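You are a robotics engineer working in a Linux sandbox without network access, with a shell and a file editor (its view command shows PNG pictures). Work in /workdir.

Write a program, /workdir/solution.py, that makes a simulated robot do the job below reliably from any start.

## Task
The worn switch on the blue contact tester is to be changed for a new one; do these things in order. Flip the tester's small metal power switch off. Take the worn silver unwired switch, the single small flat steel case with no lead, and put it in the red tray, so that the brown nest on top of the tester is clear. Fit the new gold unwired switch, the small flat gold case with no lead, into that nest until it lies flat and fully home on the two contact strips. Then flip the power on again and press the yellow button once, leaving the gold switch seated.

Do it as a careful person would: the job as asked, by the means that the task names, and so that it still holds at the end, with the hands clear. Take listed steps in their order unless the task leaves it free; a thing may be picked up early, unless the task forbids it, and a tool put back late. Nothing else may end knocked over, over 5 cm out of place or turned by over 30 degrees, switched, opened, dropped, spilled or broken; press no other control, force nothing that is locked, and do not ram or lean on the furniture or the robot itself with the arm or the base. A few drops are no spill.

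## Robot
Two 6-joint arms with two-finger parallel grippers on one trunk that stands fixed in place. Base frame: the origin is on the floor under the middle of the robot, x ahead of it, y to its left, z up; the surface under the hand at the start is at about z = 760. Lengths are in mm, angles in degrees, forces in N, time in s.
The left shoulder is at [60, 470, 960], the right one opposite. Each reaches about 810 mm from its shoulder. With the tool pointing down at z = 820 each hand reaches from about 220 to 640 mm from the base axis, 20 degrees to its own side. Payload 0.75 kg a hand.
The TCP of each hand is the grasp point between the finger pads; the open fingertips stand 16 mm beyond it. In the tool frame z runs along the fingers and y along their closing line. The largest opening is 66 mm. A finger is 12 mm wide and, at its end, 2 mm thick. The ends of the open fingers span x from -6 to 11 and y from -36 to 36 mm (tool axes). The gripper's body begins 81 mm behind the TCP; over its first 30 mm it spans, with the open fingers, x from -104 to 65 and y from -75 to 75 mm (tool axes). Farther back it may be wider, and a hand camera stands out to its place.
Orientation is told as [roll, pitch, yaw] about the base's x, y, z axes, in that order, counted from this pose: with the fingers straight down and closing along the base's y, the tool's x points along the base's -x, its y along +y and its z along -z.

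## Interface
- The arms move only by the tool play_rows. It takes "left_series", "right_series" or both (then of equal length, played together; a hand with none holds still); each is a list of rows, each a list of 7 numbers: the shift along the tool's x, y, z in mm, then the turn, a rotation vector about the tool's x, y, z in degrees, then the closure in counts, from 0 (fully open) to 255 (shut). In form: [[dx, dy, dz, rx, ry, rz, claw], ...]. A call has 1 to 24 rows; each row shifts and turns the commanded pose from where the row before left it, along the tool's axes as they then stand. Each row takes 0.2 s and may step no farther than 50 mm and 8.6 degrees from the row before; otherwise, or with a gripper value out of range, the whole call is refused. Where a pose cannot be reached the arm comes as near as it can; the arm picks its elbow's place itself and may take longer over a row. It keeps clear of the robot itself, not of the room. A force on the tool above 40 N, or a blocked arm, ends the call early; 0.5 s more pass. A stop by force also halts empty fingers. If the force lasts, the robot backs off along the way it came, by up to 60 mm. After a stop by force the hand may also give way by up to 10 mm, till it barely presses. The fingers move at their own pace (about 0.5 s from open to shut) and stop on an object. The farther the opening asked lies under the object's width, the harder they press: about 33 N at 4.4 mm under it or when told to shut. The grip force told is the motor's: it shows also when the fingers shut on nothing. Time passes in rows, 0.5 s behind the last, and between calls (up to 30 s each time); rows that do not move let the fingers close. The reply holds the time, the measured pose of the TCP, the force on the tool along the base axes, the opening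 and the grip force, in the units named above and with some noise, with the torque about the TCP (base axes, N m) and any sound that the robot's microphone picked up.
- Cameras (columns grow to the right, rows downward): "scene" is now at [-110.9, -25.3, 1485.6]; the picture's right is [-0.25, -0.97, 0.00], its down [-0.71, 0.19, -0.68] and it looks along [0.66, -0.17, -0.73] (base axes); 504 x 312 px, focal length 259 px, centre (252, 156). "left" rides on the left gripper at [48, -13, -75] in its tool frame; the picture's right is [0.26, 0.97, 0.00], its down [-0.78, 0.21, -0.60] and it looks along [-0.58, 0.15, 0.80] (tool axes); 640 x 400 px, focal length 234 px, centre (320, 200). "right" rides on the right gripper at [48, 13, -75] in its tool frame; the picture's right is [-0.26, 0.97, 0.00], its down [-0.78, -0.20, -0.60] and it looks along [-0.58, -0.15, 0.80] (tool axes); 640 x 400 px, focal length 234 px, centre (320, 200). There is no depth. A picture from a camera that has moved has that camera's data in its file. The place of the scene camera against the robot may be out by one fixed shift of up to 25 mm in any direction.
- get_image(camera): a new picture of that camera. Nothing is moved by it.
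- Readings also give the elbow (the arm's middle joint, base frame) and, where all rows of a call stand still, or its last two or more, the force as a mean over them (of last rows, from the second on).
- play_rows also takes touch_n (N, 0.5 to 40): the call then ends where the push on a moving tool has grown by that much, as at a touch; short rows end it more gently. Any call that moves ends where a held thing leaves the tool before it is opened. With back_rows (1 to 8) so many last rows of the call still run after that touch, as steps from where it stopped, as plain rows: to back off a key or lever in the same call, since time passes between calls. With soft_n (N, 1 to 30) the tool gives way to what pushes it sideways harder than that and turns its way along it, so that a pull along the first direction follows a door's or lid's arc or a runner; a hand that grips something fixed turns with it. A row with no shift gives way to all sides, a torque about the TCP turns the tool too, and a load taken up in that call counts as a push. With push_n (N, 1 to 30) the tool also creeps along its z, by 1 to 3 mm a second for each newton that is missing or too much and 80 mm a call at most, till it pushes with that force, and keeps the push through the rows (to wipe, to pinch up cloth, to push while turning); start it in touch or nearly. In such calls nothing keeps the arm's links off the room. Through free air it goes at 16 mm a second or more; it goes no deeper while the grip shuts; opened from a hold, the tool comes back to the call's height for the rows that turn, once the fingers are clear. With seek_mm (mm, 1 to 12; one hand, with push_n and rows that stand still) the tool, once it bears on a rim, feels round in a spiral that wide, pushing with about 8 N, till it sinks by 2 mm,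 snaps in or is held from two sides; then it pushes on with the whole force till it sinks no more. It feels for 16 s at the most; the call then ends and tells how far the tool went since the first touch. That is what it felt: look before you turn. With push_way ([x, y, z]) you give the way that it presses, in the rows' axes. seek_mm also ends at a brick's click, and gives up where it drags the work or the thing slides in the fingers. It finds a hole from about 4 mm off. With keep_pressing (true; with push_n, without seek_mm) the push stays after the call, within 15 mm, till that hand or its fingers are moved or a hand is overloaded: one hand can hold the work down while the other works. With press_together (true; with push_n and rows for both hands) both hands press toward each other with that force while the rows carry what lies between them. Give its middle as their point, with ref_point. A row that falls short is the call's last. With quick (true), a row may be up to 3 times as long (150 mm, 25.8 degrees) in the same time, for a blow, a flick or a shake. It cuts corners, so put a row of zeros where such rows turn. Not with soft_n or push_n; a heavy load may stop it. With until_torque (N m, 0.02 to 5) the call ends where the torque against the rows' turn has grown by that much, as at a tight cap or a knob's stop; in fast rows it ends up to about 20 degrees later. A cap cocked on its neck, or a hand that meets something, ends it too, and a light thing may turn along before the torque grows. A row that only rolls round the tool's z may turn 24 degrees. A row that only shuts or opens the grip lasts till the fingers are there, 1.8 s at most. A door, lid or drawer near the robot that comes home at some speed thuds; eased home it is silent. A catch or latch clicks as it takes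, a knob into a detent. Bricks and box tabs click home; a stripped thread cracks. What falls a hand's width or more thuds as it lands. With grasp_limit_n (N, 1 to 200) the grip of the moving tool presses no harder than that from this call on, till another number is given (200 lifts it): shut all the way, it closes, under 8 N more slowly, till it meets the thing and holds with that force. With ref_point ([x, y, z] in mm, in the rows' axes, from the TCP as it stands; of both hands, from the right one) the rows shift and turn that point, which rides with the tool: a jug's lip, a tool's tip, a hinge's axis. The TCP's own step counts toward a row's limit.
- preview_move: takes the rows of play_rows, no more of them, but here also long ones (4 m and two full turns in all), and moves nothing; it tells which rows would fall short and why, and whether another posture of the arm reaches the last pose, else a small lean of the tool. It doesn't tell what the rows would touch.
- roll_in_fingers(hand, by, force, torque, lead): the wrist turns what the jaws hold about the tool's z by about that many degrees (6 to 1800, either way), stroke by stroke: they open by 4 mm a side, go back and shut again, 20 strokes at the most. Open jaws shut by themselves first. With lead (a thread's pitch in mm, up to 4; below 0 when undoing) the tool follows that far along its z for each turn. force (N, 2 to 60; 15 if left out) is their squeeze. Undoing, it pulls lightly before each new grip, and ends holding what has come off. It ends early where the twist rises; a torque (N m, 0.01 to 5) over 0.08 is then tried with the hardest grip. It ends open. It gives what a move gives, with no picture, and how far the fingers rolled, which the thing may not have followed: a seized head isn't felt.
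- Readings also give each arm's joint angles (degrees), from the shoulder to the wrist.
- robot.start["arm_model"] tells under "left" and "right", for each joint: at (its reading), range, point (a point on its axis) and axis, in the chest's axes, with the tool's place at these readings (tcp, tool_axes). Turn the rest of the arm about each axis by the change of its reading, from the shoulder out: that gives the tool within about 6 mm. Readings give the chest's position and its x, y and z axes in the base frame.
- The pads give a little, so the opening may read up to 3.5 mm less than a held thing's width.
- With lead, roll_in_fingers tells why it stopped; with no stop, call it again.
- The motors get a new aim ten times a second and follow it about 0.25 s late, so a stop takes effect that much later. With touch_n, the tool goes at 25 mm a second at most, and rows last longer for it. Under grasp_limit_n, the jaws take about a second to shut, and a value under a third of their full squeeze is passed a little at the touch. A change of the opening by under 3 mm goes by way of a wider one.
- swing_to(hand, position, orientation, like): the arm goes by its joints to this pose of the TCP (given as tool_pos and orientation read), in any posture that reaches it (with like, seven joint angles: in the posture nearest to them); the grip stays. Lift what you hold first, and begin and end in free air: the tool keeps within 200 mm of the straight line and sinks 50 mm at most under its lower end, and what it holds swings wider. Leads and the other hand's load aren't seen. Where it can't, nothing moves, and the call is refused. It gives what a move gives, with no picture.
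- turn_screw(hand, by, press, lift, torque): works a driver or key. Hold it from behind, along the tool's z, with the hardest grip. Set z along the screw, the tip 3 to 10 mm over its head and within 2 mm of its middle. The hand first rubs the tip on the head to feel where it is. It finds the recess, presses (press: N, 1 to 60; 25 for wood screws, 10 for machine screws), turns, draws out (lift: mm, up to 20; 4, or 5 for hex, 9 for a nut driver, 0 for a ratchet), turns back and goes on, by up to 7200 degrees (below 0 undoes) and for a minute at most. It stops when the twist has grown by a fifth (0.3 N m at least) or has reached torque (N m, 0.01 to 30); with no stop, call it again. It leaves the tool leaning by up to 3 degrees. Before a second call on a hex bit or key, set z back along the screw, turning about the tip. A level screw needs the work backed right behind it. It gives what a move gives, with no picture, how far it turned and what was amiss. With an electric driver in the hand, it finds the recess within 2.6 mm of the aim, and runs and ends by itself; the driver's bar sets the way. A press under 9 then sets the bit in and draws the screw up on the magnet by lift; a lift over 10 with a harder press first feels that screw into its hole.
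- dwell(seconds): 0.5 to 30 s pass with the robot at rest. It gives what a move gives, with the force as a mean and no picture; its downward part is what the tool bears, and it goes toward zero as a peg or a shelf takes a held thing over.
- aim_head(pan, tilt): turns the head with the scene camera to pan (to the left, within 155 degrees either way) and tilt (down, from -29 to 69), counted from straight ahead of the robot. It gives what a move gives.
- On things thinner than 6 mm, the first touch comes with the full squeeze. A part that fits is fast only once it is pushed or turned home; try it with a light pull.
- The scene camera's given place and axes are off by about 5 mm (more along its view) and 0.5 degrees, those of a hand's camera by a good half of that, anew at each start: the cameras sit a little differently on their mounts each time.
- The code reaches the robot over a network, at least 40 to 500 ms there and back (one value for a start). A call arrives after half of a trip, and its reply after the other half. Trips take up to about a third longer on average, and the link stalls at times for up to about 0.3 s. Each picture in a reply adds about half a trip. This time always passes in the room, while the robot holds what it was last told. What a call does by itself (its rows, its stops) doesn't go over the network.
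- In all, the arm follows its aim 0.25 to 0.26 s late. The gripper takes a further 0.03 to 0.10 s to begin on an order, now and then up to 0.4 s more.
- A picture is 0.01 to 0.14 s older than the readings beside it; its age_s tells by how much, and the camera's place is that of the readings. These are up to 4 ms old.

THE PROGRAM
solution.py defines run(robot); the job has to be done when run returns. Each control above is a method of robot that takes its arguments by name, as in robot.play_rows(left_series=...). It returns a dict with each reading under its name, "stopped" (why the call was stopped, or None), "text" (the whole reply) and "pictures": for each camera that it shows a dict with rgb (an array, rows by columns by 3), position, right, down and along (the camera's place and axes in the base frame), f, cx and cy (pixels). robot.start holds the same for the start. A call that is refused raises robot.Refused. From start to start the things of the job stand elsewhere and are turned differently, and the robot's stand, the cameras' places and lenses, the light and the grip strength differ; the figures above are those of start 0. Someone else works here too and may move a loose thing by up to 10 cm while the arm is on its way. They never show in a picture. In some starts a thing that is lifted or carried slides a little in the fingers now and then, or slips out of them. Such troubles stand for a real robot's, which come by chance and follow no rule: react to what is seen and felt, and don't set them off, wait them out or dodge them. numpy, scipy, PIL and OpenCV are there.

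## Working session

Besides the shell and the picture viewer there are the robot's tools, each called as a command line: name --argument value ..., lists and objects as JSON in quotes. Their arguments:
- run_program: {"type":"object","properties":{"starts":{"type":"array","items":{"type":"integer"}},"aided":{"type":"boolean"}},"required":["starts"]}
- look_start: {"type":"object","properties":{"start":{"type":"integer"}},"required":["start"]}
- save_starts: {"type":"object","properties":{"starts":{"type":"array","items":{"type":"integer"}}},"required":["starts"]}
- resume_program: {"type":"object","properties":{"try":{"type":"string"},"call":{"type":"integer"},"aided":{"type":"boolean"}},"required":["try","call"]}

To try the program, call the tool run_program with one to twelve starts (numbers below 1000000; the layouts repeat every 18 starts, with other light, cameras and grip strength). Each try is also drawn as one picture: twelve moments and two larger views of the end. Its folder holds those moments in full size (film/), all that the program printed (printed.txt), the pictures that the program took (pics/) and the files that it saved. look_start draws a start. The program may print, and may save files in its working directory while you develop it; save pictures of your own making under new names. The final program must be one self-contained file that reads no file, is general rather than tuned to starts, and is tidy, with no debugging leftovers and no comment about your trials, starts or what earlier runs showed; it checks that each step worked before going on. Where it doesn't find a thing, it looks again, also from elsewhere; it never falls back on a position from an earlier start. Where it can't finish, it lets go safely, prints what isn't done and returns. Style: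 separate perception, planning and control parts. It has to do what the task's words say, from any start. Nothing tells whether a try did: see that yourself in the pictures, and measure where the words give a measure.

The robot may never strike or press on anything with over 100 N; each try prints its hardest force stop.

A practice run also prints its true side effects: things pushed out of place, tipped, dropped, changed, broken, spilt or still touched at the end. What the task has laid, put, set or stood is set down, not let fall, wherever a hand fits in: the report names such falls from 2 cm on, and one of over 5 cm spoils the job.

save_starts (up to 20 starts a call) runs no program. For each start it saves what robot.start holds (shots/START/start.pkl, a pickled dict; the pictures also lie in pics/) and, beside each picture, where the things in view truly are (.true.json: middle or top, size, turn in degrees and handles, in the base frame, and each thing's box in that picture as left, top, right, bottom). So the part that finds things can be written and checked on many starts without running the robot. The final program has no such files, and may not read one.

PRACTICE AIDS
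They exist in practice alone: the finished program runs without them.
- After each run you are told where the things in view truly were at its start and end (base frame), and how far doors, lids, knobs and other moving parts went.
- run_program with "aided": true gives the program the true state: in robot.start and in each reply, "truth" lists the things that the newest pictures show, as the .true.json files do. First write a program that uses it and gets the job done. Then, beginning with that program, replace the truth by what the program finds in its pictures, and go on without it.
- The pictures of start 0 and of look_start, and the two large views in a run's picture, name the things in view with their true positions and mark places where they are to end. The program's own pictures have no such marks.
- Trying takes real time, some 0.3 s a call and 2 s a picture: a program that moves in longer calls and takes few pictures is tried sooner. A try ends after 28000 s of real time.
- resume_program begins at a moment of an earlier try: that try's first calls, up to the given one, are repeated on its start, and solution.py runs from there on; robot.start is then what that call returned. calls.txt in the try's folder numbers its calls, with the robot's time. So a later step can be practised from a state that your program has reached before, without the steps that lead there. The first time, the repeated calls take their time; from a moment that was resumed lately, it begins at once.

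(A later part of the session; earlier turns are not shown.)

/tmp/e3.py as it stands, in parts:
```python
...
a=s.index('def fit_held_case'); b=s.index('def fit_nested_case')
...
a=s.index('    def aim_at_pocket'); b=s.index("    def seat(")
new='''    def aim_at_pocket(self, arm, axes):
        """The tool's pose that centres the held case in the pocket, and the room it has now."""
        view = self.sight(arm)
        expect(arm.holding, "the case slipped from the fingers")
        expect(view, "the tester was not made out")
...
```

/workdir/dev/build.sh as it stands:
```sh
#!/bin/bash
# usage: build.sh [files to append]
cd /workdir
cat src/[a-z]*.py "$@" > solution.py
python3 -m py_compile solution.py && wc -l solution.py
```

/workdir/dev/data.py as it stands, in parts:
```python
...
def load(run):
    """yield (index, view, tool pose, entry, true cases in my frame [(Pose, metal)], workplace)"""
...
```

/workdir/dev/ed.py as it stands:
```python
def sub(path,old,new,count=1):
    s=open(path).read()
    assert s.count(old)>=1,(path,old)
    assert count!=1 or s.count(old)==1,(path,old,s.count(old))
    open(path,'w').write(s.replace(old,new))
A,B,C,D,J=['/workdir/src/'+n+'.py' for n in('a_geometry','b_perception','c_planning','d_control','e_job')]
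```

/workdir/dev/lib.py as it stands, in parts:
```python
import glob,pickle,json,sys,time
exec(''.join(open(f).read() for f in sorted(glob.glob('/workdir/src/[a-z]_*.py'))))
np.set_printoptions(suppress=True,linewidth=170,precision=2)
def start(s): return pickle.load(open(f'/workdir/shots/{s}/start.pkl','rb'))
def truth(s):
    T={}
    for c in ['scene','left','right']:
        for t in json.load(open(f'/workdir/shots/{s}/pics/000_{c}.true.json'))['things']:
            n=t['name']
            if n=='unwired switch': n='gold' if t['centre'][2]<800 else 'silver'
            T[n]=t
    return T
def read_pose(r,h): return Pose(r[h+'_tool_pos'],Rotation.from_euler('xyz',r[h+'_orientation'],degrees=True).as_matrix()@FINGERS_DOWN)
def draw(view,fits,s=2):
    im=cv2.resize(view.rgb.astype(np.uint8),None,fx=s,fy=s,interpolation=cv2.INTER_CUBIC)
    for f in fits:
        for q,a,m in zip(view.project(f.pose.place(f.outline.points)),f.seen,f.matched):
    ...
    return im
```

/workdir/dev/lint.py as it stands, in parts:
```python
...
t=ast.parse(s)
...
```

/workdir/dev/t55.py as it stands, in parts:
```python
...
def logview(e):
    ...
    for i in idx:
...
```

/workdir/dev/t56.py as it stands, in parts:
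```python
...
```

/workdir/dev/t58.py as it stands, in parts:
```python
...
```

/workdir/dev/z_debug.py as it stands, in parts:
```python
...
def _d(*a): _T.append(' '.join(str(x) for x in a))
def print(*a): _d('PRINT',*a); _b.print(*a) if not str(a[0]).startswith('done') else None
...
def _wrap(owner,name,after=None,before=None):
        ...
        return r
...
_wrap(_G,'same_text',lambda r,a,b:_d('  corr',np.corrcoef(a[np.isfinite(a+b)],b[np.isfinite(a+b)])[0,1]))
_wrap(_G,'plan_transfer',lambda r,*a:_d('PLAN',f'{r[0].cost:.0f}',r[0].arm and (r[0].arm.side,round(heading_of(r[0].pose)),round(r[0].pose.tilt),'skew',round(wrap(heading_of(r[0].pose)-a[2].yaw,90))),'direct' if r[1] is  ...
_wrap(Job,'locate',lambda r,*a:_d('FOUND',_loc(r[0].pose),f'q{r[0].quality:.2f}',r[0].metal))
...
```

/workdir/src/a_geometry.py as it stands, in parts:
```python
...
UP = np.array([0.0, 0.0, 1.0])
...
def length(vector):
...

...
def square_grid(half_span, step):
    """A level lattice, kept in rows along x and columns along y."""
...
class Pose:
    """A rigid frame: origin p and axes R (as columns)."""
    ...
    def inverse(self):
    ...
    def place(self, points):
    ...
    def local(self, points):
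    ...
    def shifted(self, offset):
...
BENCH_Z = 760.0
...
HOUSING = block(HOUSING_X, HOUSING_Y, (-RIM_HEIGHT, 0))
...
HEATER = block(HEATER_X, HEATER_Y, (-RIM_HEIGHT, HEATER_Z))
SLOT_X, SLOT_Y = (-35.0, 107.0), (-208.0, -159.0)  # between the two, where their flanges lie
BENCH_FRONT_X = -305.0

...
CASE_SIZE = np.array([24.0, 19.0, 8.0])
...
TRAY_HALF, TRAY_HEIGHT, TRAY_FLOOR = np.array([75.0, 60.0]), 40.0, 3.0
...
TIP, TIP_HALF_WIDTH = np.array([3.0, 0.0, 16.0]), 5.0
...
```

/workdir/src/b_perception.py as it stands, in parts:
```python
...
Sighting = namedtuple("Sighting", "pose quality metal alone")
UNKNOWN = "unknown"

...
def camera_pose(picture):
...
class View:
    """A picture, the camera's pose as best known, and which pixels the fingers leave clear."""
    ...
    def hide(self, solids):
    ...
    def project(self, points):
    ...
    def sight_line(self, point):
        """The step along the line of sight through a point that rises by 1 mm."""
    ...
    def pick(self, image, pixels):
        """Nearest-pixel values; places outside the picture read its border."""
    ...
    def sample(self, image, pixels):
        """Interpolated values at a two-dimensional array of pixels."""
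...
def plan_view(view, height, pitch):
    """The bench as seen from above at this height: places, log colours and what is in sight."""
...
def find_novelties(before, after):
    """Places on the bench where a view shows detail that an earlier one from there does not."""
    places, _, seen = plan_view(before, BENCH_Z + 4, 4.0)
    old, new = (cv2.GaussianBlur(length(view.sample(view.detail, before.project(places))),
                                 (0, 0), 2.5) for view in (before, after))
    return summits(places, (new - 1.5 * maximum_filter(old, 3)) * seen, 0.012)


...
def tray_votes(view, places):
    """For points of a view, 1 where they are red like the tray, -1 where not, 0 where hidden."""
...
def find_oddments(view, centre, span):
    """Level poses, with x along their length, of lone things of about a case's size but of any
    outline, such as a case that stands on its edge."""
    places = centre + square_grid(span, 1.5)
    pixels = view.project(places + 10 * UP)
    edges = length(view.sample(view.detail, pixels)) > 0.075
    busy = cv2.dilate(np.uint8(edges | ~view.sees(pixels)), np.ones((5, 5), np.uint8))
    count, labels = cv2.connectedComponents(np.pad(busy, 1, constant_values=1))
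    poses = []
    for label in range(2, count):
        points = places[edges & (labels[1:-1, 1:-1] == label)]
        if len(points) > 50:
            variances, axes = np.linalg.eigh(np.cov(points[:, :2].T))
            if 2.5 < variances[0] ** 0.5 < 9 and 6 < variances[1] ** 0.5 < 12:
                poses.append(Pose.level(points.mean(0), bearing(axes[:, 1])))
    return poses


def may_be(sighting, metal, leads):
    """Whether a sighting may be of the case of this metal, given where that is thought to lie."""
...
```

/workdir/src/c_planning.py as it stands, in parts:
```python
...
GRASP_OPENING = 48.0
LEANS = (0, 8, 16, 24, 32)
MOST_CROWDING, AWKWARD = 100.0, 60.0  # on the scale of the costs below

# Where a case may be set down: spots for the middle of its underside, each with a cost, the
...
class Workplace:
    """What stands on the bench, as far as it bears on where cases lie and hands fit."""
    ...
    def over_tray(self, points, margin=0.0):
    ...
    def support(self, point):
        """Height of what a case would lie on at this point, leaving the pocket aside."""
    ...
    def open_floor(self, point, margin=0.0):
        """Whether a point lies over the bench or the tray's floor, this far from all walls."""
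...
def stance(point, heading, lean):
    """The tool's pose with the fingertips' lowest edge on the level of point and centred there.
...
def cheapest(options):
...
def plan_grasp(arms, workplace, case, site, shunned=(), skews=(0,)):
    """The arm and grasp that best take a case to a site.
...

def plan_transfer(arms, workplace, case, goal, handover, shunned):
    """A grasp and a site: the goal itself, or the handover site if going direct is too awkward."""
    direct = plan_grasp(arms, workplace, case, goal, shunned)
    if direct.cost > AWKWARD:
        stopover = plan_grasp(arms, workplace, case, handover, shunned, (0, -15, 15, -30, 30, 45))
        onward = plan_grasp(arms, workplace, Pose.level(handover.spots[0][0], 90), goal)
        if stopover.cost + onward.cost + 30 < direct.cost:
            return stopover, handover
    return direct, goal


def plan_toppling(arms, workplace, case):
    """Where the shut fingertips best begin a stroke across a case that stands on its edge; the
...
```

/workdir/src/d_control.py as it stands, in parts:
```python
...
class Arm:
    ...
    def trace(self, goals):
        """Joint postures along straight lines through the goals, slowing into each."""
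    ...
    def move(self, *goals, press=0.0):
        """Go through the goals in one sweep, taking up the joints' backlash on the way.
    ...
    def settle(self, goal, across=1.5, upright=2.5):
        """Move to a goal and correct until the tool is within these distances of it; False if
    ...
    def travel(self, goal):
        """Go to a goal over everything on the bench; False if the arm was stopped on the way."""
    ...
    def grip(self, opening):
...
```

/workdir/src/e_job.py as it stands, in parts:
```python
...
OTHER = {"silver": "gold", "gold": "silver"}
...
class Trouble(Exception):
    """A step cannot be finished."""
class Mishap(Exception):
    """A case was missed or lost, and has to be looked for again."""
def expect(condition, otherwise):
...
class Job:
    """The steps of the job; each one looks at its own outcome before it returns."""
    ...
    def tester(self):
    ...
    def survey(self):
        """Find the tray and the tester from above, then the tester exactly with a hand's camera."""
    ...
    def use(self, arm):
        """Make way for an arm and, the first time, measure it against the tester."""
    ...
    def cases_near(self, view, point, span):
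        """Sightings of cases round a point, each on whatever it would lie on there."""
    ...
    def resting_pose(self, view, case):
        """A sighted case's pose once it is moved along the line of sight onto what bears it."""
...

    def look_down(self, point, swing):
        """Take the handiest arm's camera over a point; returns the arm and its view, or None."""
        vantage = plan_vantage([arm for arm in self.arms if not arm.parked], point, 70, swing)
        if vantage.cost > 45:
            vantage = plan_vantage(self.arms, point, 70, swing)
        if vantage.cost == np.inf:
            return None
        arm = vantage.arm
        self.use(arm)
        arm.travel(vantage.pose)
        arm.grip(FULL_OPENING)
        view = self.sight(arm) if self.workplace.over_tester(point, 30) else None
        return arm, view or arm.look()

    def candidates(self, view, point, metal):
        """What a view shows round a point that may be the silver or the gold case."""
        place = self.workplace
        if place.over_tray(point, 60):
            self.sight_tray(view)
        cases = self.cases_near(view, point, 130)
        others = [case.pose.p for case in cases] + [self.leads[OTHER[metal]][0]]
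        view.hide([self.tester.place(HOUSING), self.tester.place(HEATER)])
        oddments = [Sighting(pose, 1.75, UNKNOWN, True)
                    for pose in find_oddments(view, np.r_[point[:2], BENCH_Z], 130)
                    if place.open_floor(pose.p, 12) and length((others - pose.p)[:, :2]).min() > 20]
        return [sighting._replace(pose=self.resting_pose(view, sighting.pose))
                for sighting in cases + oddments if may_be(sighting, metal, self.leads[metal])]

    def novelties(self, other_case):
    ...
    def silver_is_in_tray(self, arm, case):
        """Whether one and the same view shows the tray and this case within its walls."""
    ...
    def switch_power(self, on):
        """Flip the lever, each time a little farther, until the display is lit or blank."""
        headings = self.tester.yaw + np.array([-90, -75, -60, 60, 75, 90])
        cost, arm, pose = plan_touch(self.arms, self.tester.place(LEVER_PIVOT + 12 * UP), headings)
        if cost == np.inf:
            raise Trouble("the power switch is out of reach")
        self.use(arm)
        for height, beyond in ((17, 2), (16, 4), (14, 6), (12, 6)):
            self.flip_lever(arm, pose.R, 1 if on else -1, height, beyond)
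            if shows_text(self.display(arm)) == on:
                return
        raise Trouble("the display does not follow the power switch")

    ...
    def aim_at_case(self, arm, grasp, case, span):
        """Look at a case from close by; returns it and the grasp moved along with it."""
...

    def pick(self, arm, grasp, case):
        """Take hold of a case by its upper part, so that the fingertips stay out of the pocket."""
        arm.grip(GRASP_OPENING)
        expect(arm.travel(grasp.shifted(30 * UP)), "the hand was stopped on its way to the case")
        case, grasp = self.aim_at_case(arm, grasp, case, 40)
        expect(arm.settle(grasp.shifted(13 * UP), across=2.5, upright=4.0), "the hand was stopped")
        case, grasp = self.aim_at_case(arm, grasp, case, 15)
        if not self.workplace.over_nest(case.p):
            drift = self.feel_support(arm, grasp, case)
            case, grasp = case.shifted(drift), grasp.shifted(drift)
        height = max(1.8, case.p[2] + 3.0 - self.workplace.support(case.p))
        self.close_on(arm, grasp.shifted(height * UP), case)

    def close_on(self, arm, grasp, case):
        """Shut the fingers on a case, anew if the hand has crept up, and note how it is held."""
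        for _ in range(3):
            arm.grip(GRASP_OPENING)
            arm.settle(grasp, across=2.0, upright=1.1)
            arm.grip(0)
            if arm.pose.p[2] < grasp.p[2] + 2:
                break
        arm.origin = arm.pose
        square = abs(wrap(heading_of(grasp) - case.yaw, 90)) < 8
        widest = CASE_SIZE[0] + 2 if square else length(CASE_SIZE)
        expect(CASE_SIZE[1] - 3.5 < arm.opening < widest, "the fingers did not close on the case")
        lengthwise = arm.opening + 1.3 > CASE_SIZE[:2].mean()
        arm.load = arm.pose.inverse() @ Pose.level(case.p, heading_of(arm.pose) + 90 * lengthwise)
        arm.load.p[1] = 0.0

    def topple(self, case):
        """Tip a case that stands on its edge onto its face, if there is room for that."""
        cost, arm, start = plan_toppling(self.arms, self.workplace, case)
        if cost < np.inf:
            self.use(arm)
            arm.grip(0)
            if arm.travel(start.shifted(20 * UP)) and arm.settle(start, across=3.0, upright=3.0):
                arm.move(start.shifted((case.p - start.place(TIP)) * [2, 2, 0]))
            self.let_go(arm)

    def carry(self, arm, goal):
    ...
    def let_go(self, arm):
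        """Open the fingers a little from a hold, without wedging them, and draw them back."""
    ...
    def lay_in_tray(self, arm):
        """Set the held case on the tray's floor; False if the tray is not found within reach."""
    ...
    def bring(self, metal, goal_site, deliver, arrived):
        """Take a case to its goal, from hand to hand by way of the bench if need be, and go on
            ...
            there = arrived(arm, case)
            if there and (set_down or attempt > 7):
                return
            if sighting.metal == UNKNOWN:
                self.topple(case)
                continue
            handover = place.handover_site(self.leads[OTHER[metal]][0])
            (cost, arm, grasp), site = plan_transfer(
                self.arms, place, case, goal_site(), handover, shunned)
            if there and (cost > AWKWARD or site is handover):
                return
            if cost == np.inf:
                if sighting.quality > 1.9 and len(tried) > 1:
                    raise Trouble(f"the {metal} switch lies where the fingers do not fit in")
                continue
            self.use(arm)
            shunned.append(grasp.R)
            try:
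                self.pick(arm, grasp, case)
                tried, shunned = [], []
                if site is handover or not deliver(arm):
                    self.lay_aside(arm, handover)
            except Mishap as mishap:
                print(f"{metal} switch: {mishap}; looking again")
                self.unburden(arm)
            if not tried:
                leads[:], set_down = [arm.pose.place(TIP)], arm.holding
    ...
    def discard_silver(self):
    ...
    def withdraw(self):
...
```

View /workdir/dev/a.png

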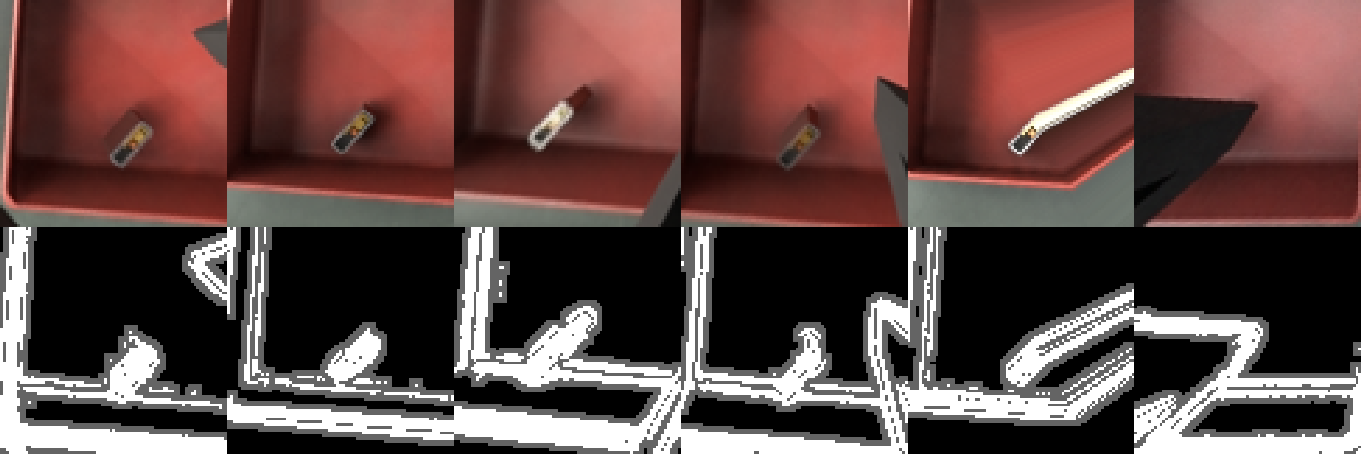

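```bash
cd /workdir && python3 - <<'E'
exec(open('dev/ed.py').read())
sub(B,'''    outline, such as a case that stands on its edge."""
    places = centre + square_grid(span, 1.5)
    pixels = view.project(places + 10 * UP)
    edges = length(view.sample(view.detail, pixels)) > 0.075
''','''    outline, such as a case that stands on its edge.  The tray's creases do not count as edges."""
    places = centre + square_grid(span, 1.5)
    pixels = view.project(places + 10 * UP)
    all_red = ~maximum_filter(tray_votes(view, places + 10 * UP) < 1, 3)
    edges = (length(view.sample(view.detail, pixels)) > 0.075) & ~all_red
''')
sub(B,'''    places, _, seen = plan_view(before, BENCH_Z + 4, 4.0)
''','''    places, _, _ = plan_view(before, BENCH_Z + 4, 4.0)
''')
sub(B,"(new - 1.5 * maximum_filter(old, 3)) * seen, 0.012)","new - 1.5 * maximum_filter(old, 3), 0.012)")
s=open('dev/t58.py').read().replace(">0.075\n",">0.075; edges&=maximum_filter(tray_votes(v,places+10*UP)<1,3); print(n,[(p.p[:2].round().tolist(),round(p.yaw)) for p in find_oddments(v,true,60)])\n")
open('dev/t58.py','w').write(s)
E
python3 dev/t58.py; python3 dev/t56.py 03[23] | awk '{n=gsub(/\(\[/,"(["); if(n!=1) print}'; python3 - <<'E'
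exec(open('/workdir/dev/lib.py').read())
V=[]
for n in('005','067'):
    J=json.load(open(f'runs/034_start66/pics/{n}_scene.json')); J['rgb']=cv2.imread(f'runs/034_start66/pics/{n}_scene.png')[...,::-1]; V.append(View(J,camera_pose(J)))
print(find_novelties(*V))
E
grep -l TOPPLE runs/*/trace.txt
```

```text
082_right [([371.0, -123.0], 141)]
088_right [([365.0, -126.0], 135)]
091_right [([362.0, -142.0], 136)]
096_right [([373.0, -131.0], 138)]
103_right []
062_left []
[[ 358. -126.  764.]
 [ 638.  182.  764.]]
runs/023_start22/trace.txt
runs/024_start16/trace.txt
runs/025_start0/trace.txt
```

View /workdir/dev/a.png

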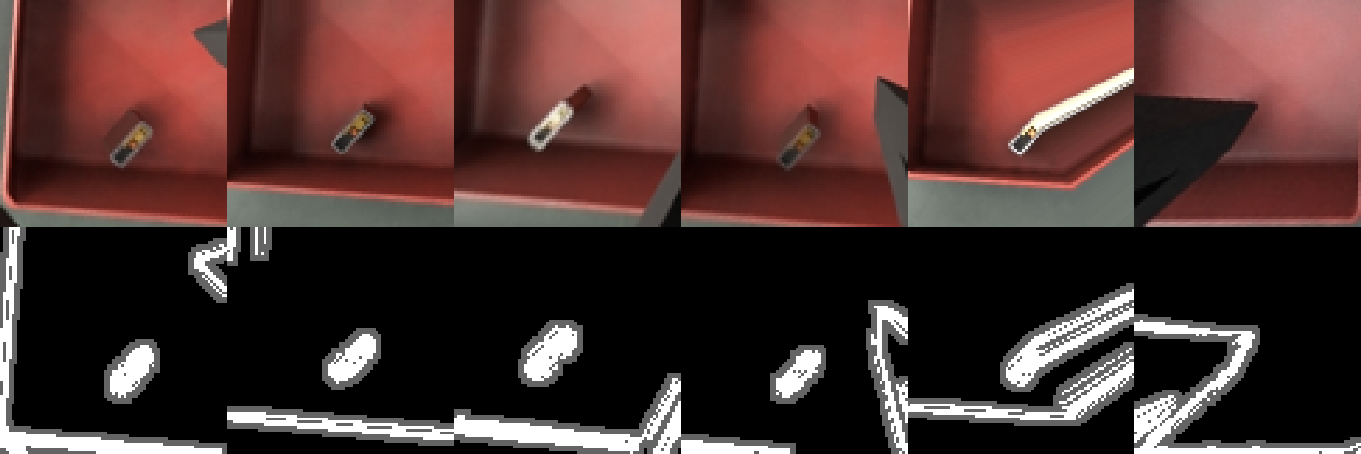

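```bash
cd /workdir && python3 - <<'E'
exec(open('dev/ed.py').read())
sub(B,'''    """Level poses, with x along their length, of lone things of about a case's size but of any
    outline, such as a case that stands on its edge.  The tray's creases do not count as edges."""
    places = centre + square_grid(span, 1.5)
    pixels = view.project(places + 10 * UP)
    all_red = ~maximum_filter(tray_votes(view, places + 10 * UP) < 1, 3)
''','''    """Level poses, with x along their length, of lone things of about a case's size but of any
    outline, such as a case that stands on its edge.  The tray's creases do not count as edges."""
    places = centre + square_grid(span, 1.5)
    pixels = view.project(places)
    all_red = ~maximum_filter(tray_votes(view, places) < 1, 3)
''')
sub(J,'''    def look_down(self, point, swing):
''','''    def standing_pose(self, view, oddment):
        """The pose of the foot of a case on its edge; in the tray, whose red its faces mirror,
        only its top stands out."""
        floor = self.workplace.support(oddment.p)
        level = floor + (21 if self.workplace.over_tray(oddment.p) else 10)
        middle = oddment.p + (level - oddment.p[2]) * view.sight_line(oddment.p)
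        return Pose(np.r_[middle[:2], floor], oddment.R)

    def look_down(self, point, swing):
''')
sub(J,'''        cases = self.cases_near(view, point, 130)
        others = [case.pose.p for case in cases] + [self.leads[OTHER[metal]][0]]
        view.hide([self.tester.place(HOUSING), self.tester.place(HEATER)])
        oddments = [Sighting(pose, 1.75, UNKNOWN, True)
                    for pose in find_oddments(view, np.r_[point[:2], BENCH_Z], 130)
                    if place.open_floor(pose.p, 12) and length((others - pose.p)[:, :2]).min() > 20]
        return [sighting._replace(pose=self.resting_pose(view, sighting.pose))
                for sighting in cases + oddments if may_be(sighting, metal, self.leads[metal])]
''','''        sightings = [case._replace(pose=self.resting_pose(view, case.pose))
                     for case in self.cases_near(view, point, 130)]
        others = [case.pose.p for case in sightings] + [self.leads[OTHER[metal]][0]]
        view.hide([self.tester.place(HOUSING), self.tester.place(HEATER)])
        for oddment in find_oddments(view, np.r_[point[:2], BENCH_Z + 10], 130):
            pose = self.standing_pose(view, oddment)
            if place.open_floor(pose.p) and length((others - pose.p)[:, :2]).min() > 20:
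                sightings.append(Sighting(pose, 1.75, ON_EDGE, True))
        return [sighting for sighting in sightings if may_be(sighting, metal, self.leads[metal])]
''')
for p in (B,J):
    s=open(p).read().replace('UNKNOWN = "unknown"','ON_EDGE = "on edge"  # stands for the metal of a case whose face is not in view').replace('UNKNOWN','ON_EDGE'); open(p,'w').write(s)
E
cat > dev/t59.py <<'E'
exec(open('/workdir/dev/t55.py').read())
import re
tot=0
for run in sorted(sum((glob.glob('runs/'+p+'_start*') for p in sys.argv[1:]),[])):
    try: L=pickle.load(open(run+'/log.pkl','rb')); T=Pose(*pickle.load(open(run+'/tester.pkl','rb'))); tr=open(run+'/trace.txt').read()
    except Exception: continue
    F=np.array([T.place(np.array(m.split(),float)) for m in re.findall(r'FOUND \[(.*?)\]',tr)])
    m=re.findall(r'  tray \[(.*?)\] y(\S+)',tr); tray=T@Pose.level(np.array(m[-1][0].split(),float),float(m[-1][1]))
    job=Job.__new__(Job); W=job.workplace=Workplace(T,tray,np.zeros((1,3)))
    for i,e in enumerate(L):
        c=[c for c,s in e['calls'] if s==130]
        if not c: continue
        tot+=1; v=logview(e); v.hide([T.place(HOUSING),T.place(HEATER)])
        for o in find_oddments(v,np.r_[c[0][:2],770],130):
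            p=job.standing_pose(v,o)
            if length((F-p.p)[:,:2]).min()>25 and W.open_floor(p.p): print(run[5:],i,T.local(p.p)[:2].round(),'tray',tray.local(p.p)[:2].round(),W.open_floor(p.p,12))
print(tot)
E
python3 dev/t59.py 028 030 031 032 033 035
```

```text
031_start51 28 [-163.  -34.] tray [223.  29.] True
031_start51 33 [-164.  -34.] tray [223.  30.] True
031_start51 54 [-163.  -34.] tray [223.  29.] True
031_start51 59 [-164.  -34.] tray [222.  30.] True
031_start51 62 [-163.  -32.] tray [225.  30.] True
031_start51 65 [-182.   60.] tray [312.  65.] True
031_start51 66 [-181.   60.] tray [312.  65.] True
031_start51 81 [-165.  -31.] tray [226.  32.] True
031_start51 84 [-180.   60.] tray [312.  63.] True
031_start51 85 [-184.   66.] tray [317.  68.] True
032_start13 13 [-126.  -83.] tray [-277.   34.] True
032_start17 5 [-146.   21.] tray [-73. 232.] True
032_start17 10 [-150.   21.] tray [-77. 231.] True
032_start17 11 [-147.   19.] tray [-74. 230.] True
032_start17 13 [-147.   19.] tray [-74. 230.] True
032_start17 17 [-147.   20.] tray [-74. 230.] True
032_start17 18 [-147.   19.] tray [-74. 230.] True
032_start17 20 [-147.   19.] tray [-73. 229.] True
032_start17 25 [-149.   22.] tray [-76. 232.] True
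032_start17 32 [-151.   19.] tray [-77. 229.] True
032_start17 33 [-149.   19.] tray [-75. 229.] True
032_start17 39 [-148.   22.] tray [-75. 232.] True
032_start17 41 [-150.   21.] tray [-77. 230.] True
032_start24 19 [-238.  -48.] tray [111. 158.] True
032_start24 44 [-305. -216.] tray [-71. 156.] False
032_start24 55 [-305. -215.] tray [-69. 156.] False
032_start3 19 [-162.  -38.] tray [212. -20.] True
032_start3 37 [-165.  -32.] tray [218. -17.] True
032_start3 40 [-162.  -37.] tray [212. -20.] True
032_start3 44 [-163.  -32.] tray [218. -19.] True
032_start3 46 [-164.  -31.] tray [218. -18.] True
032_start51 5 [-162.  -30.] tray [219. -22.] True
032_start51 9 [-165.  -31.] tray [219. -19.] True
032_start51 11 [-164.  -31.] tray [219. -19.] True
032_start51 18 [-163.  -31.] tray [218. -21.] True
032_start51 19 [-161.  -32.] tray [217. -23.] True
032_start51 24 [-163.  -32.] tray [217. -21.] True
032_start51 25 [-162.  -32.] tray [218. -22.] True
032_start51 26 [-162.  -32.] tray [217. -22.] True
032_start51 31 [-165.  -30.] tray [219. -19.] True
032_start51 33 [-166.  -30.] tray [220. -18.] True
032_start8 17 [-180. -161.] tray [ 105. -121.] True
033_start10 6 [-167.  -30.] tray [-224.    7.] True
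033_start10 12 [-167.  -28.] tray [-227.    7.] True
033_start10 13 [-167.  -31.] tray [-224.    7.] True
033_start10 20 [-162.  -36.] tray [-219.   12.] True
033_start10 22 [-162.  -34.] tray [-220.   12.] True
033_start10 28 [-161.  -33.] tray [-222.   13.] True
033_start10 32 [-164.  -32.] tray [-222.   10.] True
033_start14 12 [-167.  -27.] tray [225. -19.] True
033_start14 17 [-166.  -28.] tray [224. -20.] True
033_start14 26 [-162.  -32.] tray [220. -23.] True
033_start14 28 [-164.  -34.] tray [218. -22.] True
033_start24 17 [-239.  -47.] tray [106. 155.] True
033_start24 25 [-238.  -47.] tray [107. 154.] True
033_start3 18 [-163.  -37.] tray [-17. 479.] True
033_start3 22 [-167.  -35.] tray [-15. 483.] True
033_start3 24 [-163.  -37.] tray [-17. 479.] True
033_start3 28 [-163.  -31.] tray [-11. 479.] True
033_start3 30 [-165.  -31.] tray [-11. 481.] True
582
```

```bash
cd /workdir && python3 - <<'E'
exec(open('dev/ed.py').read())
sub(A,"BENCH_FRONT_X = -305.0","BENCH_FRONT_X = -298.0")
sub(C,'''LEANS = (0, 8, 16, 24, 32)
''','''LEANS = (0, 8, 16, 24, 32)
SKEWS = (0, -15, 15, -30, 30, 45)
''')
sub(C,'''    """A grasp and a site: the goal itself, or the handover site if going direct is too awkward."""
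    direct = plan_grasp(arms, workplace, case, goal, shunned)
    if direct.cost > AWKWARD:
        stopover = plan_grasp(arms, workplace, case, handover, shunned, (0, -15, 15, -30, 30, 45))
''','''    """A grasp and a site: the goal itself, or the handover site if going direct is too awkward
    or the case has to be tipped onto its face there."""
    case, on_edge = sighting.pose, sighting.metal == ON_EDGE
    direct = cheapest([]) if on_edge else plan_grasp(arms, workplace, case, goal, shunned)
    if direct.cost > AWKWARD:
        stopover = plan_grasp(arms, workplace, case, handover, shunned, SKEWS)
''')
sub(C,"def plan_transfer(arms, workplace, case, goal, handover, shunned):","def plan_transfer(arms, workplace, sighting, goal, handover, shunned):")
sub(J,'''    def pick(self, arm, grasp, case):
        """Take hold of a case by its upper part, so that the fingertips stay out of the pocket."""
        arm.grip(GRASP_OPENING)
        expect(arm.travel(grasp.shifted(30 * UP)), "the hand was stopped on its way to the case")
        case, grasp = self.aim_at_case(arm, grasp, case, 40)
        expect(arm.settle(grasp.shifted(13 * UP), across=2.5, upright=4.0), "the hand was stopped")
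        case, grasp = self.aim_at_case(arm, grasp, case, 15)
''','''    def pick(self, arm, grasp, sighting):
        """Take hold of a case by its upper part, so that the fingertips stay out of the pocket."""
        case, flat = sighting.pose, sighting.metal != ON_EDGE
        arm.grip(GRASP_OPENING)
        expect(arm.travel(grasp.shifted(30 * UP)), "the hand was stopped on its way to the case")
        if flat:
            case, grasp = self.aim_at_case(arm, grasp, case, 40)
            expect(arm.settle(grasp.shifted(13 * UP), 2.5, 4.0), "the hand was stopped")
            case, grasp = self.aim_at_case(arm, grasp, case, 15)
''')
sub(J,'''        self.close_on(arm, grasp.shifted(height * UP), case)

    def close_on(self, arm, grasp, case):
''','''        self.close_on(arm, grasp.shifted(height * UP), case, CASE_SIZE[1 if flat else 2])

    def close_on(self, arm, grasp, case, narrowest):
''')
sub(J,"expect(CASE_SIZE[1] - 3.5 < arm.opening < widest","expect(narrowest - 3.5 < arm.opening < widest")
sub(J,'''        """Tip a case that stands on its edge onto its face, if there is room for that."""
        cost, arm, start = plan_toppling(self.arms, self.workplace, case)
        if cost < np.inf:
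            self.use(arm)
            arm.grip(0)
            if arm.travel(start.shifted(20 * UP)) and arm.settle(start, across=3.0, upright=3.0):
                arm.move(start.shifted((case.p - start.place(TIP)) * [2, 2, 0]))
            self.let_go(arm)
''','''        """Tip a case that stands on its edge onto its face; False if there is no room for that."""
        cost, arm, start = plan_toppling(self.arms, self.workplace, case)
        if cost == np.inf:
            return False
        self.use(arm)
        arm.grip(0)
        if arm.travel(start.shifted(20 * UP)) and arm.settle(start, across=3.0, upright=3.0):
            arm.move(start.shifted((case.p - start.place(TIP)) * [2, 2, 0]))
        self.let_go(arm)
        return True
''')
sub(J,'''            if sighting.metal == ON_EDGE:
                self.topple(case)
                continue
''','''            if sighting.metal == ON_EDGE and self.topple(case):
                continue
''')
sub(J,"self.arms, place, case, goal_site(), handover, shunned)","self.arms, place, sighting, goal_site(), handover, shunned)")
sub(J,'''            if there and (cost > AWKWARD or site is handover):
                return
            if cost == np.inf:
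                if sighting.quality > 1.9 and len(tried) > 1:
                    raise Trouble(f"the {metal} switch lies where the fingers do not fit in")
                continue
''','''            if cost == np.inf:
                if there and len(tried) > 1:
                    return
                if sighting.quality > 1.9 and len(tried) > 1:
                    raise Trouble(f"the {metal} switch lies where the fingers do not fit in")
                continue
''')
sub(J,"self.pick(arm, grasp, case)","self.pick(arm, grasp, sighting)")
sub('dev/z_debug.py',"-a[2].yaw,90)","-a[2].pose.yaw,90)")
E
cat > dev/z_edge.py <<'E'


# ---- experiment: drop the silver case on its edge near the tray's walls, and recover ----
import random as _rnd
def _truths():
    T=_S.get('truth') or []; tr=[t for t in T if t['name']=='parts tray']
    return ' '.join(f"{np.array(t['centre'])-_S['nest']-[0,0,6]} y{t['yaw']:.0f} t{t['tilt']}" for t in T if t['name']=='unwired switch')
_wrap(Job,'look_down',lambda r,*a:r and _d('  true',_truths()))
def _run(robot):
    _S['nest']=np.array(next(t['top'] for t in robot.start['truth'] if t['name']=='tester nest'))
    _rnd.seed(int(abs(robot.start['left_force'][0]*1000+robot.start['left_tool_pos'][0]*77))+_SEED)
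    job = Job(robot); job.survey(); W=job.workplace
    globals()['print']=lambda *a:_d('PRINT',*a)
    job.discard_silver()
    for k in range(4):
        st={'dropped':False}
        def deliver(arm):
            if st['dropped']: return job.lay_in_tray(arm)
            lean=arm.load.inverse().tilt; ax=_rnd.randint(0,1); o=np.array([_rnd.uniform(-1,1)*45,_rnd.uniform(-1,1)*30,0]); o[ax]=_rnd.choice([-1,1])*(TRAY_HALF[ax]-_rnd.uniform(16,30))
            p=W.tray.place(o)+118*UP; h=(1 if arm.side=='right' else -1)*_rnd.uniform(55,100)
            up=stance(p+40*UP,h,20); job.carry(arm,up); pose=stance(p,h,min(lean+88,95)); arm.move(stance(p+40*UP,h,55),pose); arm.settle(pose,3,4)
            arm.grip(50); arm.move(stance(p+40*UP,h,55),up); arm.grip(0); st['dropped']=True; st['t']=len(_T); st['n']=len(_LOG); _d('DROP',o,lean)
            raise Mishap('dropped')
        try: job.bring('silver',W.tray_site,deliver,lambda arm,case: st['dropped'] and job.silver_is_in_tray(arm,case)); ok='ok'
        except Trouble as e: ok=f'TROUBLE {e}'
        tail=_T[st.get('t',0):]
        line=f"{ok} looks {st.get('n')}-{len(_LOG)} "+' '.join(l.split()[0][:7]+('(edge)' if 'on edge' in l else '') for l in tail if l.startswith(('FOUND','TOPPLE','PICK','LAY','PRINT')))
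        _d('RESULT',line); _b.print(line)
        if ok!='ok': break
    job.withdraw()
_SEED=0
E
dev/build.sh dev/z_debug.py dev/z_edge.py; python3 dev/lint.py
```

```text
1958 solution.py
```

run_program --starts '[12,13,15,17]' --aided true

```text
start 12: the program ran to its end; ended at 180 s after 108 calls; force stops 0; side effects: spare was dropped, not set down; unwired switch was let fall 9 cm into its place; picture: runs/036_start12/film.png
truly, at the start (base frame, mm): tester power switch middle [501.0, 7.0, 839.0], turned to 18.0 degrees (shut -18.0, open 18.0); unwired switch middle [500.0, 115.0, 836.0], turned -90.0 degrees; red parts tray top [320.0, -120.0, 763.0], turned -90.0 degrees; unwired switch middle [340.0, 100.0, 764.0], turned -90.0 degrees; tester nest top [500.0, 132.0, 830.0], turned -90.0 degrees; test button middle [497.0, 60.0, 827.0], slid to -0.0 (shut 0.0, open 4.0); parts tray middle [320.0, -120.0, 780.0], turned -90.0 degrees; heat dial middle [514.0, -231.0, 845.0], turned to 0.0 degrees (shut 0.0, open 180.0); wired switch middle [314.0, 449.0, 843.0], turned -47.0 degrees; switch bunch middle [536.0, 382.0, 805.0], turned -90.0 degrees; switch bunch middle [473.0, 430.0, 789.0], turned -90.0 degrees; white sleeve bunch middle [475.0, 458.0, 822.0], turned -87.0 degrees; white sleeve bunch middle [540.0, 429.0, 828.0], turned -91.0 degrees; switch bunch middle [464.0, 509.0, 821.0], turned -90.0 degrees; wired switch middle [327.0, 500.0, 805.0], turned -159.0 degrees; wired switch middle [346.0, 544.0, 858.0], turned -72.0 degrees
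truly, at the end (base frame, mm): tester power switch middle [501.0, 7.0, 839.0], turned to 18.0 degrees (shut -18.0, open 18.0); unwired switch middle [337.0, -179.0, 768.0], turned 176.0 degrees; red parts tray top [321.0, -120.0, 763.0], turned -90.0 degrees; unwired switch middle [340.0, 100.0, 764.0], turned -90.0 degrees; tester nest top [500.0, 132.0, 830.0], turned -90.0 degrees; wired switch middle [314.0, 449.0, 843.0], turned -47.0 degrees; wired switch middle [346.0, 544.0, 858.0], turned -72.0 degrees; wired switch middle [328.0, 596.0, 870.0], turned -100.0 degrees; white sleeve bunch middle [475.0, 458.0, 822.0], turned -87.0 degrees; wired switch middle [401.0, 566.0, 858.0], turned -91.0 degrees; switch bunch middle [464.0, 509.0, 821.0], turned -90.0 degrees; cooling fan switch middle [510.0, -286.0, 852.0], turned to -18.0 degrees (shut -18.0, open 18.0); wired switch middle [386.0, 598.0, 857.0], turned -75.0 degrees; switch bunch middle [473.0, 430.0, 789.0], turned -90.0 degrees; heat dial middle [514.0, -231.0, 845.0], turned to 0.0 degrees (shut 0.0, open 180.0); steel case middle [283.0, 563.0, 764.0], turned -106.0 degrees
truly, parts that move: tester power switch turns from -18 (shut) to 18 (open) degrees: 18 at the start, 18 to 18 on the way, 18 at the end; test button slides from 0 (shut) to 4 (open) mm: -0 at the start, -0 to -0 on the way, -0 at the end; heat dial turns from 0 (shut) to 180 (open) degrees: 0 at the start, 0 to 0 on the way, 0 at the end; cooling fan switch turns from -18 (shut) to 18 (open) degrees: -18 at the start, -18 to -18 on the way, -18 at the end
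ok looks 14-25 PRINT FOUND FOUND
TROUBLE the silver switch lies where the fingers do not fit in looks None-33 FOUND PICK LAY_IN_ FOUND FOUND PICK PRINT FOUND FOUND FOUND FOUND

start 13: the program ran to its end; ended at 470 s after 247 calls; force stops 0; side effects: spare was dropped, not set down; unwired switch was let fall 8 cm into its place; picture: runs/036_start13/film.png
truly, at the start (base frame, mm): unwired switch middle [500.0, 215.0, 836.0], turned -90.0 degrees; red parts tray top [359.0, -132.0, 763.0], turned -82.0 degrees; unwired switch middle [376.0, 145.0, 764.0], turned 113.0 degrees; tester nest top [500.0, 232.0, 830.0], turned -90.0 degrees; test button middle [497.0, 160.0, 827.0], slid to -0.0 (shut 0.0, open 4.0); parts tray middle [359.0, -132.0, 780.0], turned -82.0 degrees; heat dial middle [514.0, -131.0, 845.0], turned to 0.0 degrees (shut 0.0, open 180.0); cooling fan switch middle [510.0, -186.0, 852.0], turned to -18.0 degrees (shut -18.0, open 18.0); wired switch middle [314.0, 549.0, 843.0], turned -47.0 degrees; switch bunch middle [536.0, 482.0, 805.0], turned -90.0 degrees; switch bunch middle [473.0, 530.0, 789.0], turned -90.0 degrees; white sleeve bunch middle [475.0, 558.0, 822.0], turned -87.0 degrees; white sleeve bunch middle [540.0, 529.0, 828.0], turned -91.0 degrees; switch bunch middle [463.0, 609.0, 821.0], turned -90.0 degrees; wired switch middle [327.0, 600.0, 805.0], turned -159.0 degrees; wired switch middle [346.0, 644.0, 858.0], turned -72.0 degrees
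truly, at the end (base frame, mm): unwired switch middle [340.0, -27.0, 773.0], turned -5.0 degrees; red parts tray top [358.0, -92.0, 763.0], turned -85.0 degrees; unwired switch middle [376.0, 145.0, 764.0], turned 113.0 degrees; tester nest top [500.0, 232.0, 830.0], turned -90.0 degrees; wired switch middle [314.0, 549.0, 843.0], turned -47.0 degrees; white sleeve bunch middle [475.0, 558.0, 822.0], turned -87.0 degrees; wired switch middle [346.0, 644.0, 858.0], turned -72.0 degrees; switch bunch middle [473.0, 530.0, 789.0], turned -90.0 degrees; switch bunch middle [463.0, 609.0, 821.0], turned -90.0 degrees; switch bunch middle [536.0, 482.0, 805.0], turned -90.0 degrees; wired switch middle [331.0, 688.0, 862.0], turned -76.0 degrees; white sleeve bunch middle [540.0, 529.0, 828.0], turned -91.0 degrees; wired switch middle [401.0, 666.0, 858.0], turned -91.0 degrees; wired switch middle [328.0, 696.0, 870.0], turned -100.0 degrees; heat dial middle [514.0, -131.0, 845.0], turned to 0.0 degrees (shut 0.0, open 180.0); parts tray middle [358.0, -92.0, 780.0], turned -85.0 degrees
truly, parts that move: test button slides from 0 (shut) to 4 (open) mm: -0 at the start, -0 to -0 on the way, -0 at the end; heat dial turns from 0 (shut) to 180 (open) degrees: 0 at the start, 0 to 0 on the way, 0 at the end; cooling fan switch turns from -18 (shut) to 18 (open) degrees: -18 at the start, -18 to -18 on the way, -18 at the end; tester power switch turns from -18 (shut) to 18 (open) degrees: 18 at the start, 18 to 18 on the way, 18 at the end
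ok looks 18-41 PRINT FOUND(edge) TOPPLE FOUND(edge) TOPPLE
TROUBLE the silver switch was not found looks None-82 FOUND PICK LAY_ASI FOUND PICK LAY_IN_ FOUND FOUND PICK PRINT FOUND(edge) TOPPLE FOUND(edge) TOPPLE FOUND(edge) TOPPLE FOUND PICK PRINT

start 15: the program ran to its end; ended at 600 s after 332 calls; force stops 0; side effects: spare was dropped, not set down; unwired switch was let fall 10 cm into its place; picture: runs/036_start15/film.png
truly, at the start (base frame, mm): unwired switch middle [550.0, 65.0, 836.0], turned -90.0 degrees; red parts tray top [370.0, -170.0, 763.0], turned -90.0 degrees; unwired switch middle [390.0, 50.0, 764.0], turned -90.0 degrees; tester nest top [550.0, 82.0, 830.0], turned -90.0 degrees; test button middle [547.0, 10.0, 827.0], slid to -0.0 (shut 0.0, open 4.0); wired switch middle [364.0, 399.0, 843.0], turned -47.0 degrees; parts tray middle [370.0, -170.0, 780.0], turned -90.0 degrees; wired switch middle [377.0, 450.0, 805.0], turned -159.0 degrees; switch bunch middle [523.0, 380.0, 789.0], turned -90.0 degrees; steel case middle [317.0, 431.0, 764.0], turned -110.0 degrees
truly, at the end (base frame, mm): tester power switch middle [551.0, -43.0, 839.0], turned to 18.0 degrees (shut -18.0, open 18.0); unwired switch middle [362.0, -198.0, 773.0], turned -3.0 degrees; red parts tray top [383.0, -159.0, 763.0], turned -89.0 degrees; unwired switch middle [390.0, 50.0, 764.0], turned -90.0 degrees; tester nest top [550.0, 82.0, 830.0], turned -90.0 degrees; test button middle [547.0, 10.0, 827.0], slid to -0.0 (shut 0.0, open 4.0); wired switch middle [364.0, 399.0, 843.0], turned -47.0 degrees; wired switch middle [396.0, 494.0, 858.0], turned -72.0 degrees; wired switch middle [378.0, 546.0, 870.0],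 turned -100.0 degrees; steel case middle [317.0, 431.0, 764.0], turned -110.0 degrees; wired switch middle [451.0, 516.0, 858.0], turned -91.0 degrees; wired switch middle [436.0, 548.0, 857.0], turned -75.0 degrees; wired switch middle [360.0, 513.0, 789.0], turned -81.0 degrees; white sleeve bunch middle [525.0, 408.0, 822.0], turned -87.0 degrees; cooling fan switch middle [560.0, -336.0, 852.0], turned to -18.0 degrees (shut -18.0, open 18.0); switch bunch middle [514.0, 459.0, 821.0], turned -90.0 degrees
truly, parts that move: test button slides from 0 (shut) to 4 (open) mm: -0 at the start, -0 to -0 on the way, -0 at the end; heat dial turns from 0 (shut) to 180 (open) degrees: 0 at the start, 0 to 0 on the way, 0 at the end; tester power switch turns from -18 (shut) to 18 (open) degrees: 18 at the start, 18 to 18 on the way, 18 at the end; cooling fan switch turns from -18 (shut) to 18 (open) degrees: -18 at the start, -18 to -18 on the way, -18 at the end
ok looks 19-29 PRINT FOUND PICK LAY_IN_ FOUND
ok looks 32-45 PRINT FOUND(edge) TOPPLE PICK LAY_ASI FOUND(edge) TOPPLE FOUND PICK LAY_IN_ FOUND
ok looks 48-58 PRINT FOUND PICK LAY_IN_ FOUND
ok looks 61-73 PRINT FOUND(edge) TOPPLE FOUND(edge) TOPPLE

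start 17: the program ran to its end; ended at 767 s after 388 calls; force stops 0; side effects: tray fail was pushed out of place; spare was dropped, not set down; unwired switch was let fall 10 cm into its place; picture: runs/036_start17/film.png
truly, at the start (base frame, mm): tester power switch middle [501.0, -93.0, 839.0], turned to 18.0 degrees (shut -18.0, open 18.0); unwired switch middle [495.0, 33.0, 835.0], turned 8.0 degrees; red parts tray top [353.0, -190.0, 763.0], turned 159.0 degrees; unwired switch middle [354.0, 53.0, 764.0], turned -107.0 degrees; tester nest top [500.0, 32.0, 830.0], turned -90.0 degrees; wired switch middle [314.0, 349.0, 843.0], turned -47.0 degrees; parts tray middle [353.0, -190.0, 780.0], turned 159.0 degrees; white sleeve bunch middle [475.0, 358.0, 822.0], turned -87.0 degrees; switch bunch middle [473.0, 330.0, 789.0], turned -90.0 degrees; switch bunch middle [536.0, 282.0, 805.0], turned -90.0 degrees; switch bunch middle [464.0, 409.0, 821.0], turned -90.0 degrees; wired switch middle [327.0, 400.0, 805.0], turned -159.0 degrees; wired switch middle [346.0, 444.0, 858.0], turned -72.0 degrees; heat dial middle [514.0, -331.0, 845.0], turned to 0.0 degrees (shut 0.0, open 180.0); white sleeve bunch middle [540.0, 329.0, 828.0], turned -91.0 degrees; steel case middle [267.0, 381.0, 764.0], turned -110.0 degrees
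truly, at the end (base frame, mm): tester power switch middle [501.0, -93.0, 839.0], turned to 18.0 degrees (shut -18.0, open 18.0); unwired switch middle [416.0, -116.0, 773.0], turned -39.0 degrees; red parts tray top [359.0, -125.0, 763.0], turned 136.0 degrees; unwired switch middle [354.0, 53.0, 764.0], turned -107.0 degrees; tester nest top [500.0, 32.0, 830.0], turned -90.0 degrees; test button middle [497.0, -40.0, 827.0], slid to -0.0 (shut 0.0, open 4.0); wired switch middle [314.0, 349.0, 843.0], turned -47.0 degrees; wired switch middle [346.0, 444.0, 858.0], turned -72.0 degrees; wired switch middle [328.0, 496.0, 870.0], turned -100.0 degrees; wired switch middle [401.0, 466.0, 858.0], turned -91.0 degrees; wired switch middle [386.0, 498.0, 857.0], turned -75.0 degrees; switch bunch middle [464.0, 409.0, 821.0], turned -90.0 degrees; white sleeve bunch middle [475.0, 358.0, 822.0], turned -87.0 degrees; wired switch middle [310.0, 463.0, 789.0], turned -81.0 degrees; steel case middle [267.0, 381.0, 764.0], turned -110.0 degrees; switch lead middle [464.0, 472.0, 845.0]
truly, parts that move: tester power switch turns from -18 (shut) to 18 (open) degrees: 18 at the start, 18 to 18 on the way, 18 at the end; heat dial turns from 0 (shut) to 180 (open) degrees: 0 at the start, 0 to 0 on the way, 0 at the end; test button slides from 0 (shut) to 4 (open) mm: -0 at the start, -0 to -0 on the way, -0 at the end; cooling fan switch turns from -18 (shut) to 18 (open) degrees: -18 at the start, -18 to -18 on the way, -18 at the end
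ok looks 18-32 PRINT FOUND(edge) TOPPLE PICK LAY_ASI FOUND(edge) TOPPLE FOUND PICK LAY_IN_ FOUND
ok looks 35-52 PRINT FOUND(edge) TOPPLE PICK LAY_ASI FOUND(edge) TOPPLE FOUND PICK LAY_IN_ FOUND
ok looks 55-73 PRINT FOUND(edge) TOPPLE FOUND(edge) TOPPLE
TROUBLE the silver switch was not found looks None-103 FOUND PICK LAY_ASI FOUND PICK LAY_IN_ FOUND FOUND PICK PRINT FOUND(edge) TOPPLE PICK LAY_ASI FOUND(edge) TOPPLE FOUND PICK LAY_IN_ FOUND FOUND PICK PRINT FOUND(edge) TOPPLE PICK LAY_ASI FOUND(edge) TOPPLE FOUND PICK LAY_IN_ FOUND FOUND PICK PRINT FOUND(edge) TOPPLE FOUND(edge) TOPPLE FOUND(edge) TOPPLE FOUND(edge) TOPPLE
```

```bash
cd /workdir && for s in 13 17 15; do echo == $s; python3 - $s <<'E'
import sys,re,pickle,numpy as np
s=sys.argv[1]; L=pickle.load(open(f'runs/036_start{s}/log.pkl','rb')); last=None; ev=[]
for l in open(f'runs/036_start{s}/trace.txt'):
    if m:=re.match(r' look#(\d+)',l):
        t=[t for t in L[int(m[1])]['truth'] or [] if t['name']=='parts tray']
        if t:
            p=np.array(t[0]['centre'][:2])
            if last is not None and np.hypot(*(p-last))>3: print('  look',m[1],'tray moved',(p-last).round(),'after',' | '.join(ev[-4:]))
            last=p; ev=[]
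    elif l.startswith(('PICK','DROP','TOPPLE','LAY','PRINT','PLAN ','LET')): ev.append(l.strip()[:44])
E
done; grep "^PRINT" runs/036_start1[237]/trace.txt | cut -d: -f3- | sort | uniq -c
```

```text
== 13
  look 48 tray moved [-2. 38.] after TOPPLE | LET_GO
== 17
  look 77 tray moved [-1. 58.] after TOPPLE | LET_GO
== 15
  look 19 tray moved [3. 2.] after DROP [-27.  -36.9   0. ] 0.8606480249281641 | PRINT silver switch: dropped; looking again | LET_GO
  look 27 tray moved [3. 3.] after LET_GO
  look 32 tray moved [3. 3.] after DROP [-50.9  -5.    0. ] 1.0943322674062255 | PRINT silver switch: dropped; looking again | LET_GO
      5  dropped; looking again
      1  the case was not seen there; looking again
```

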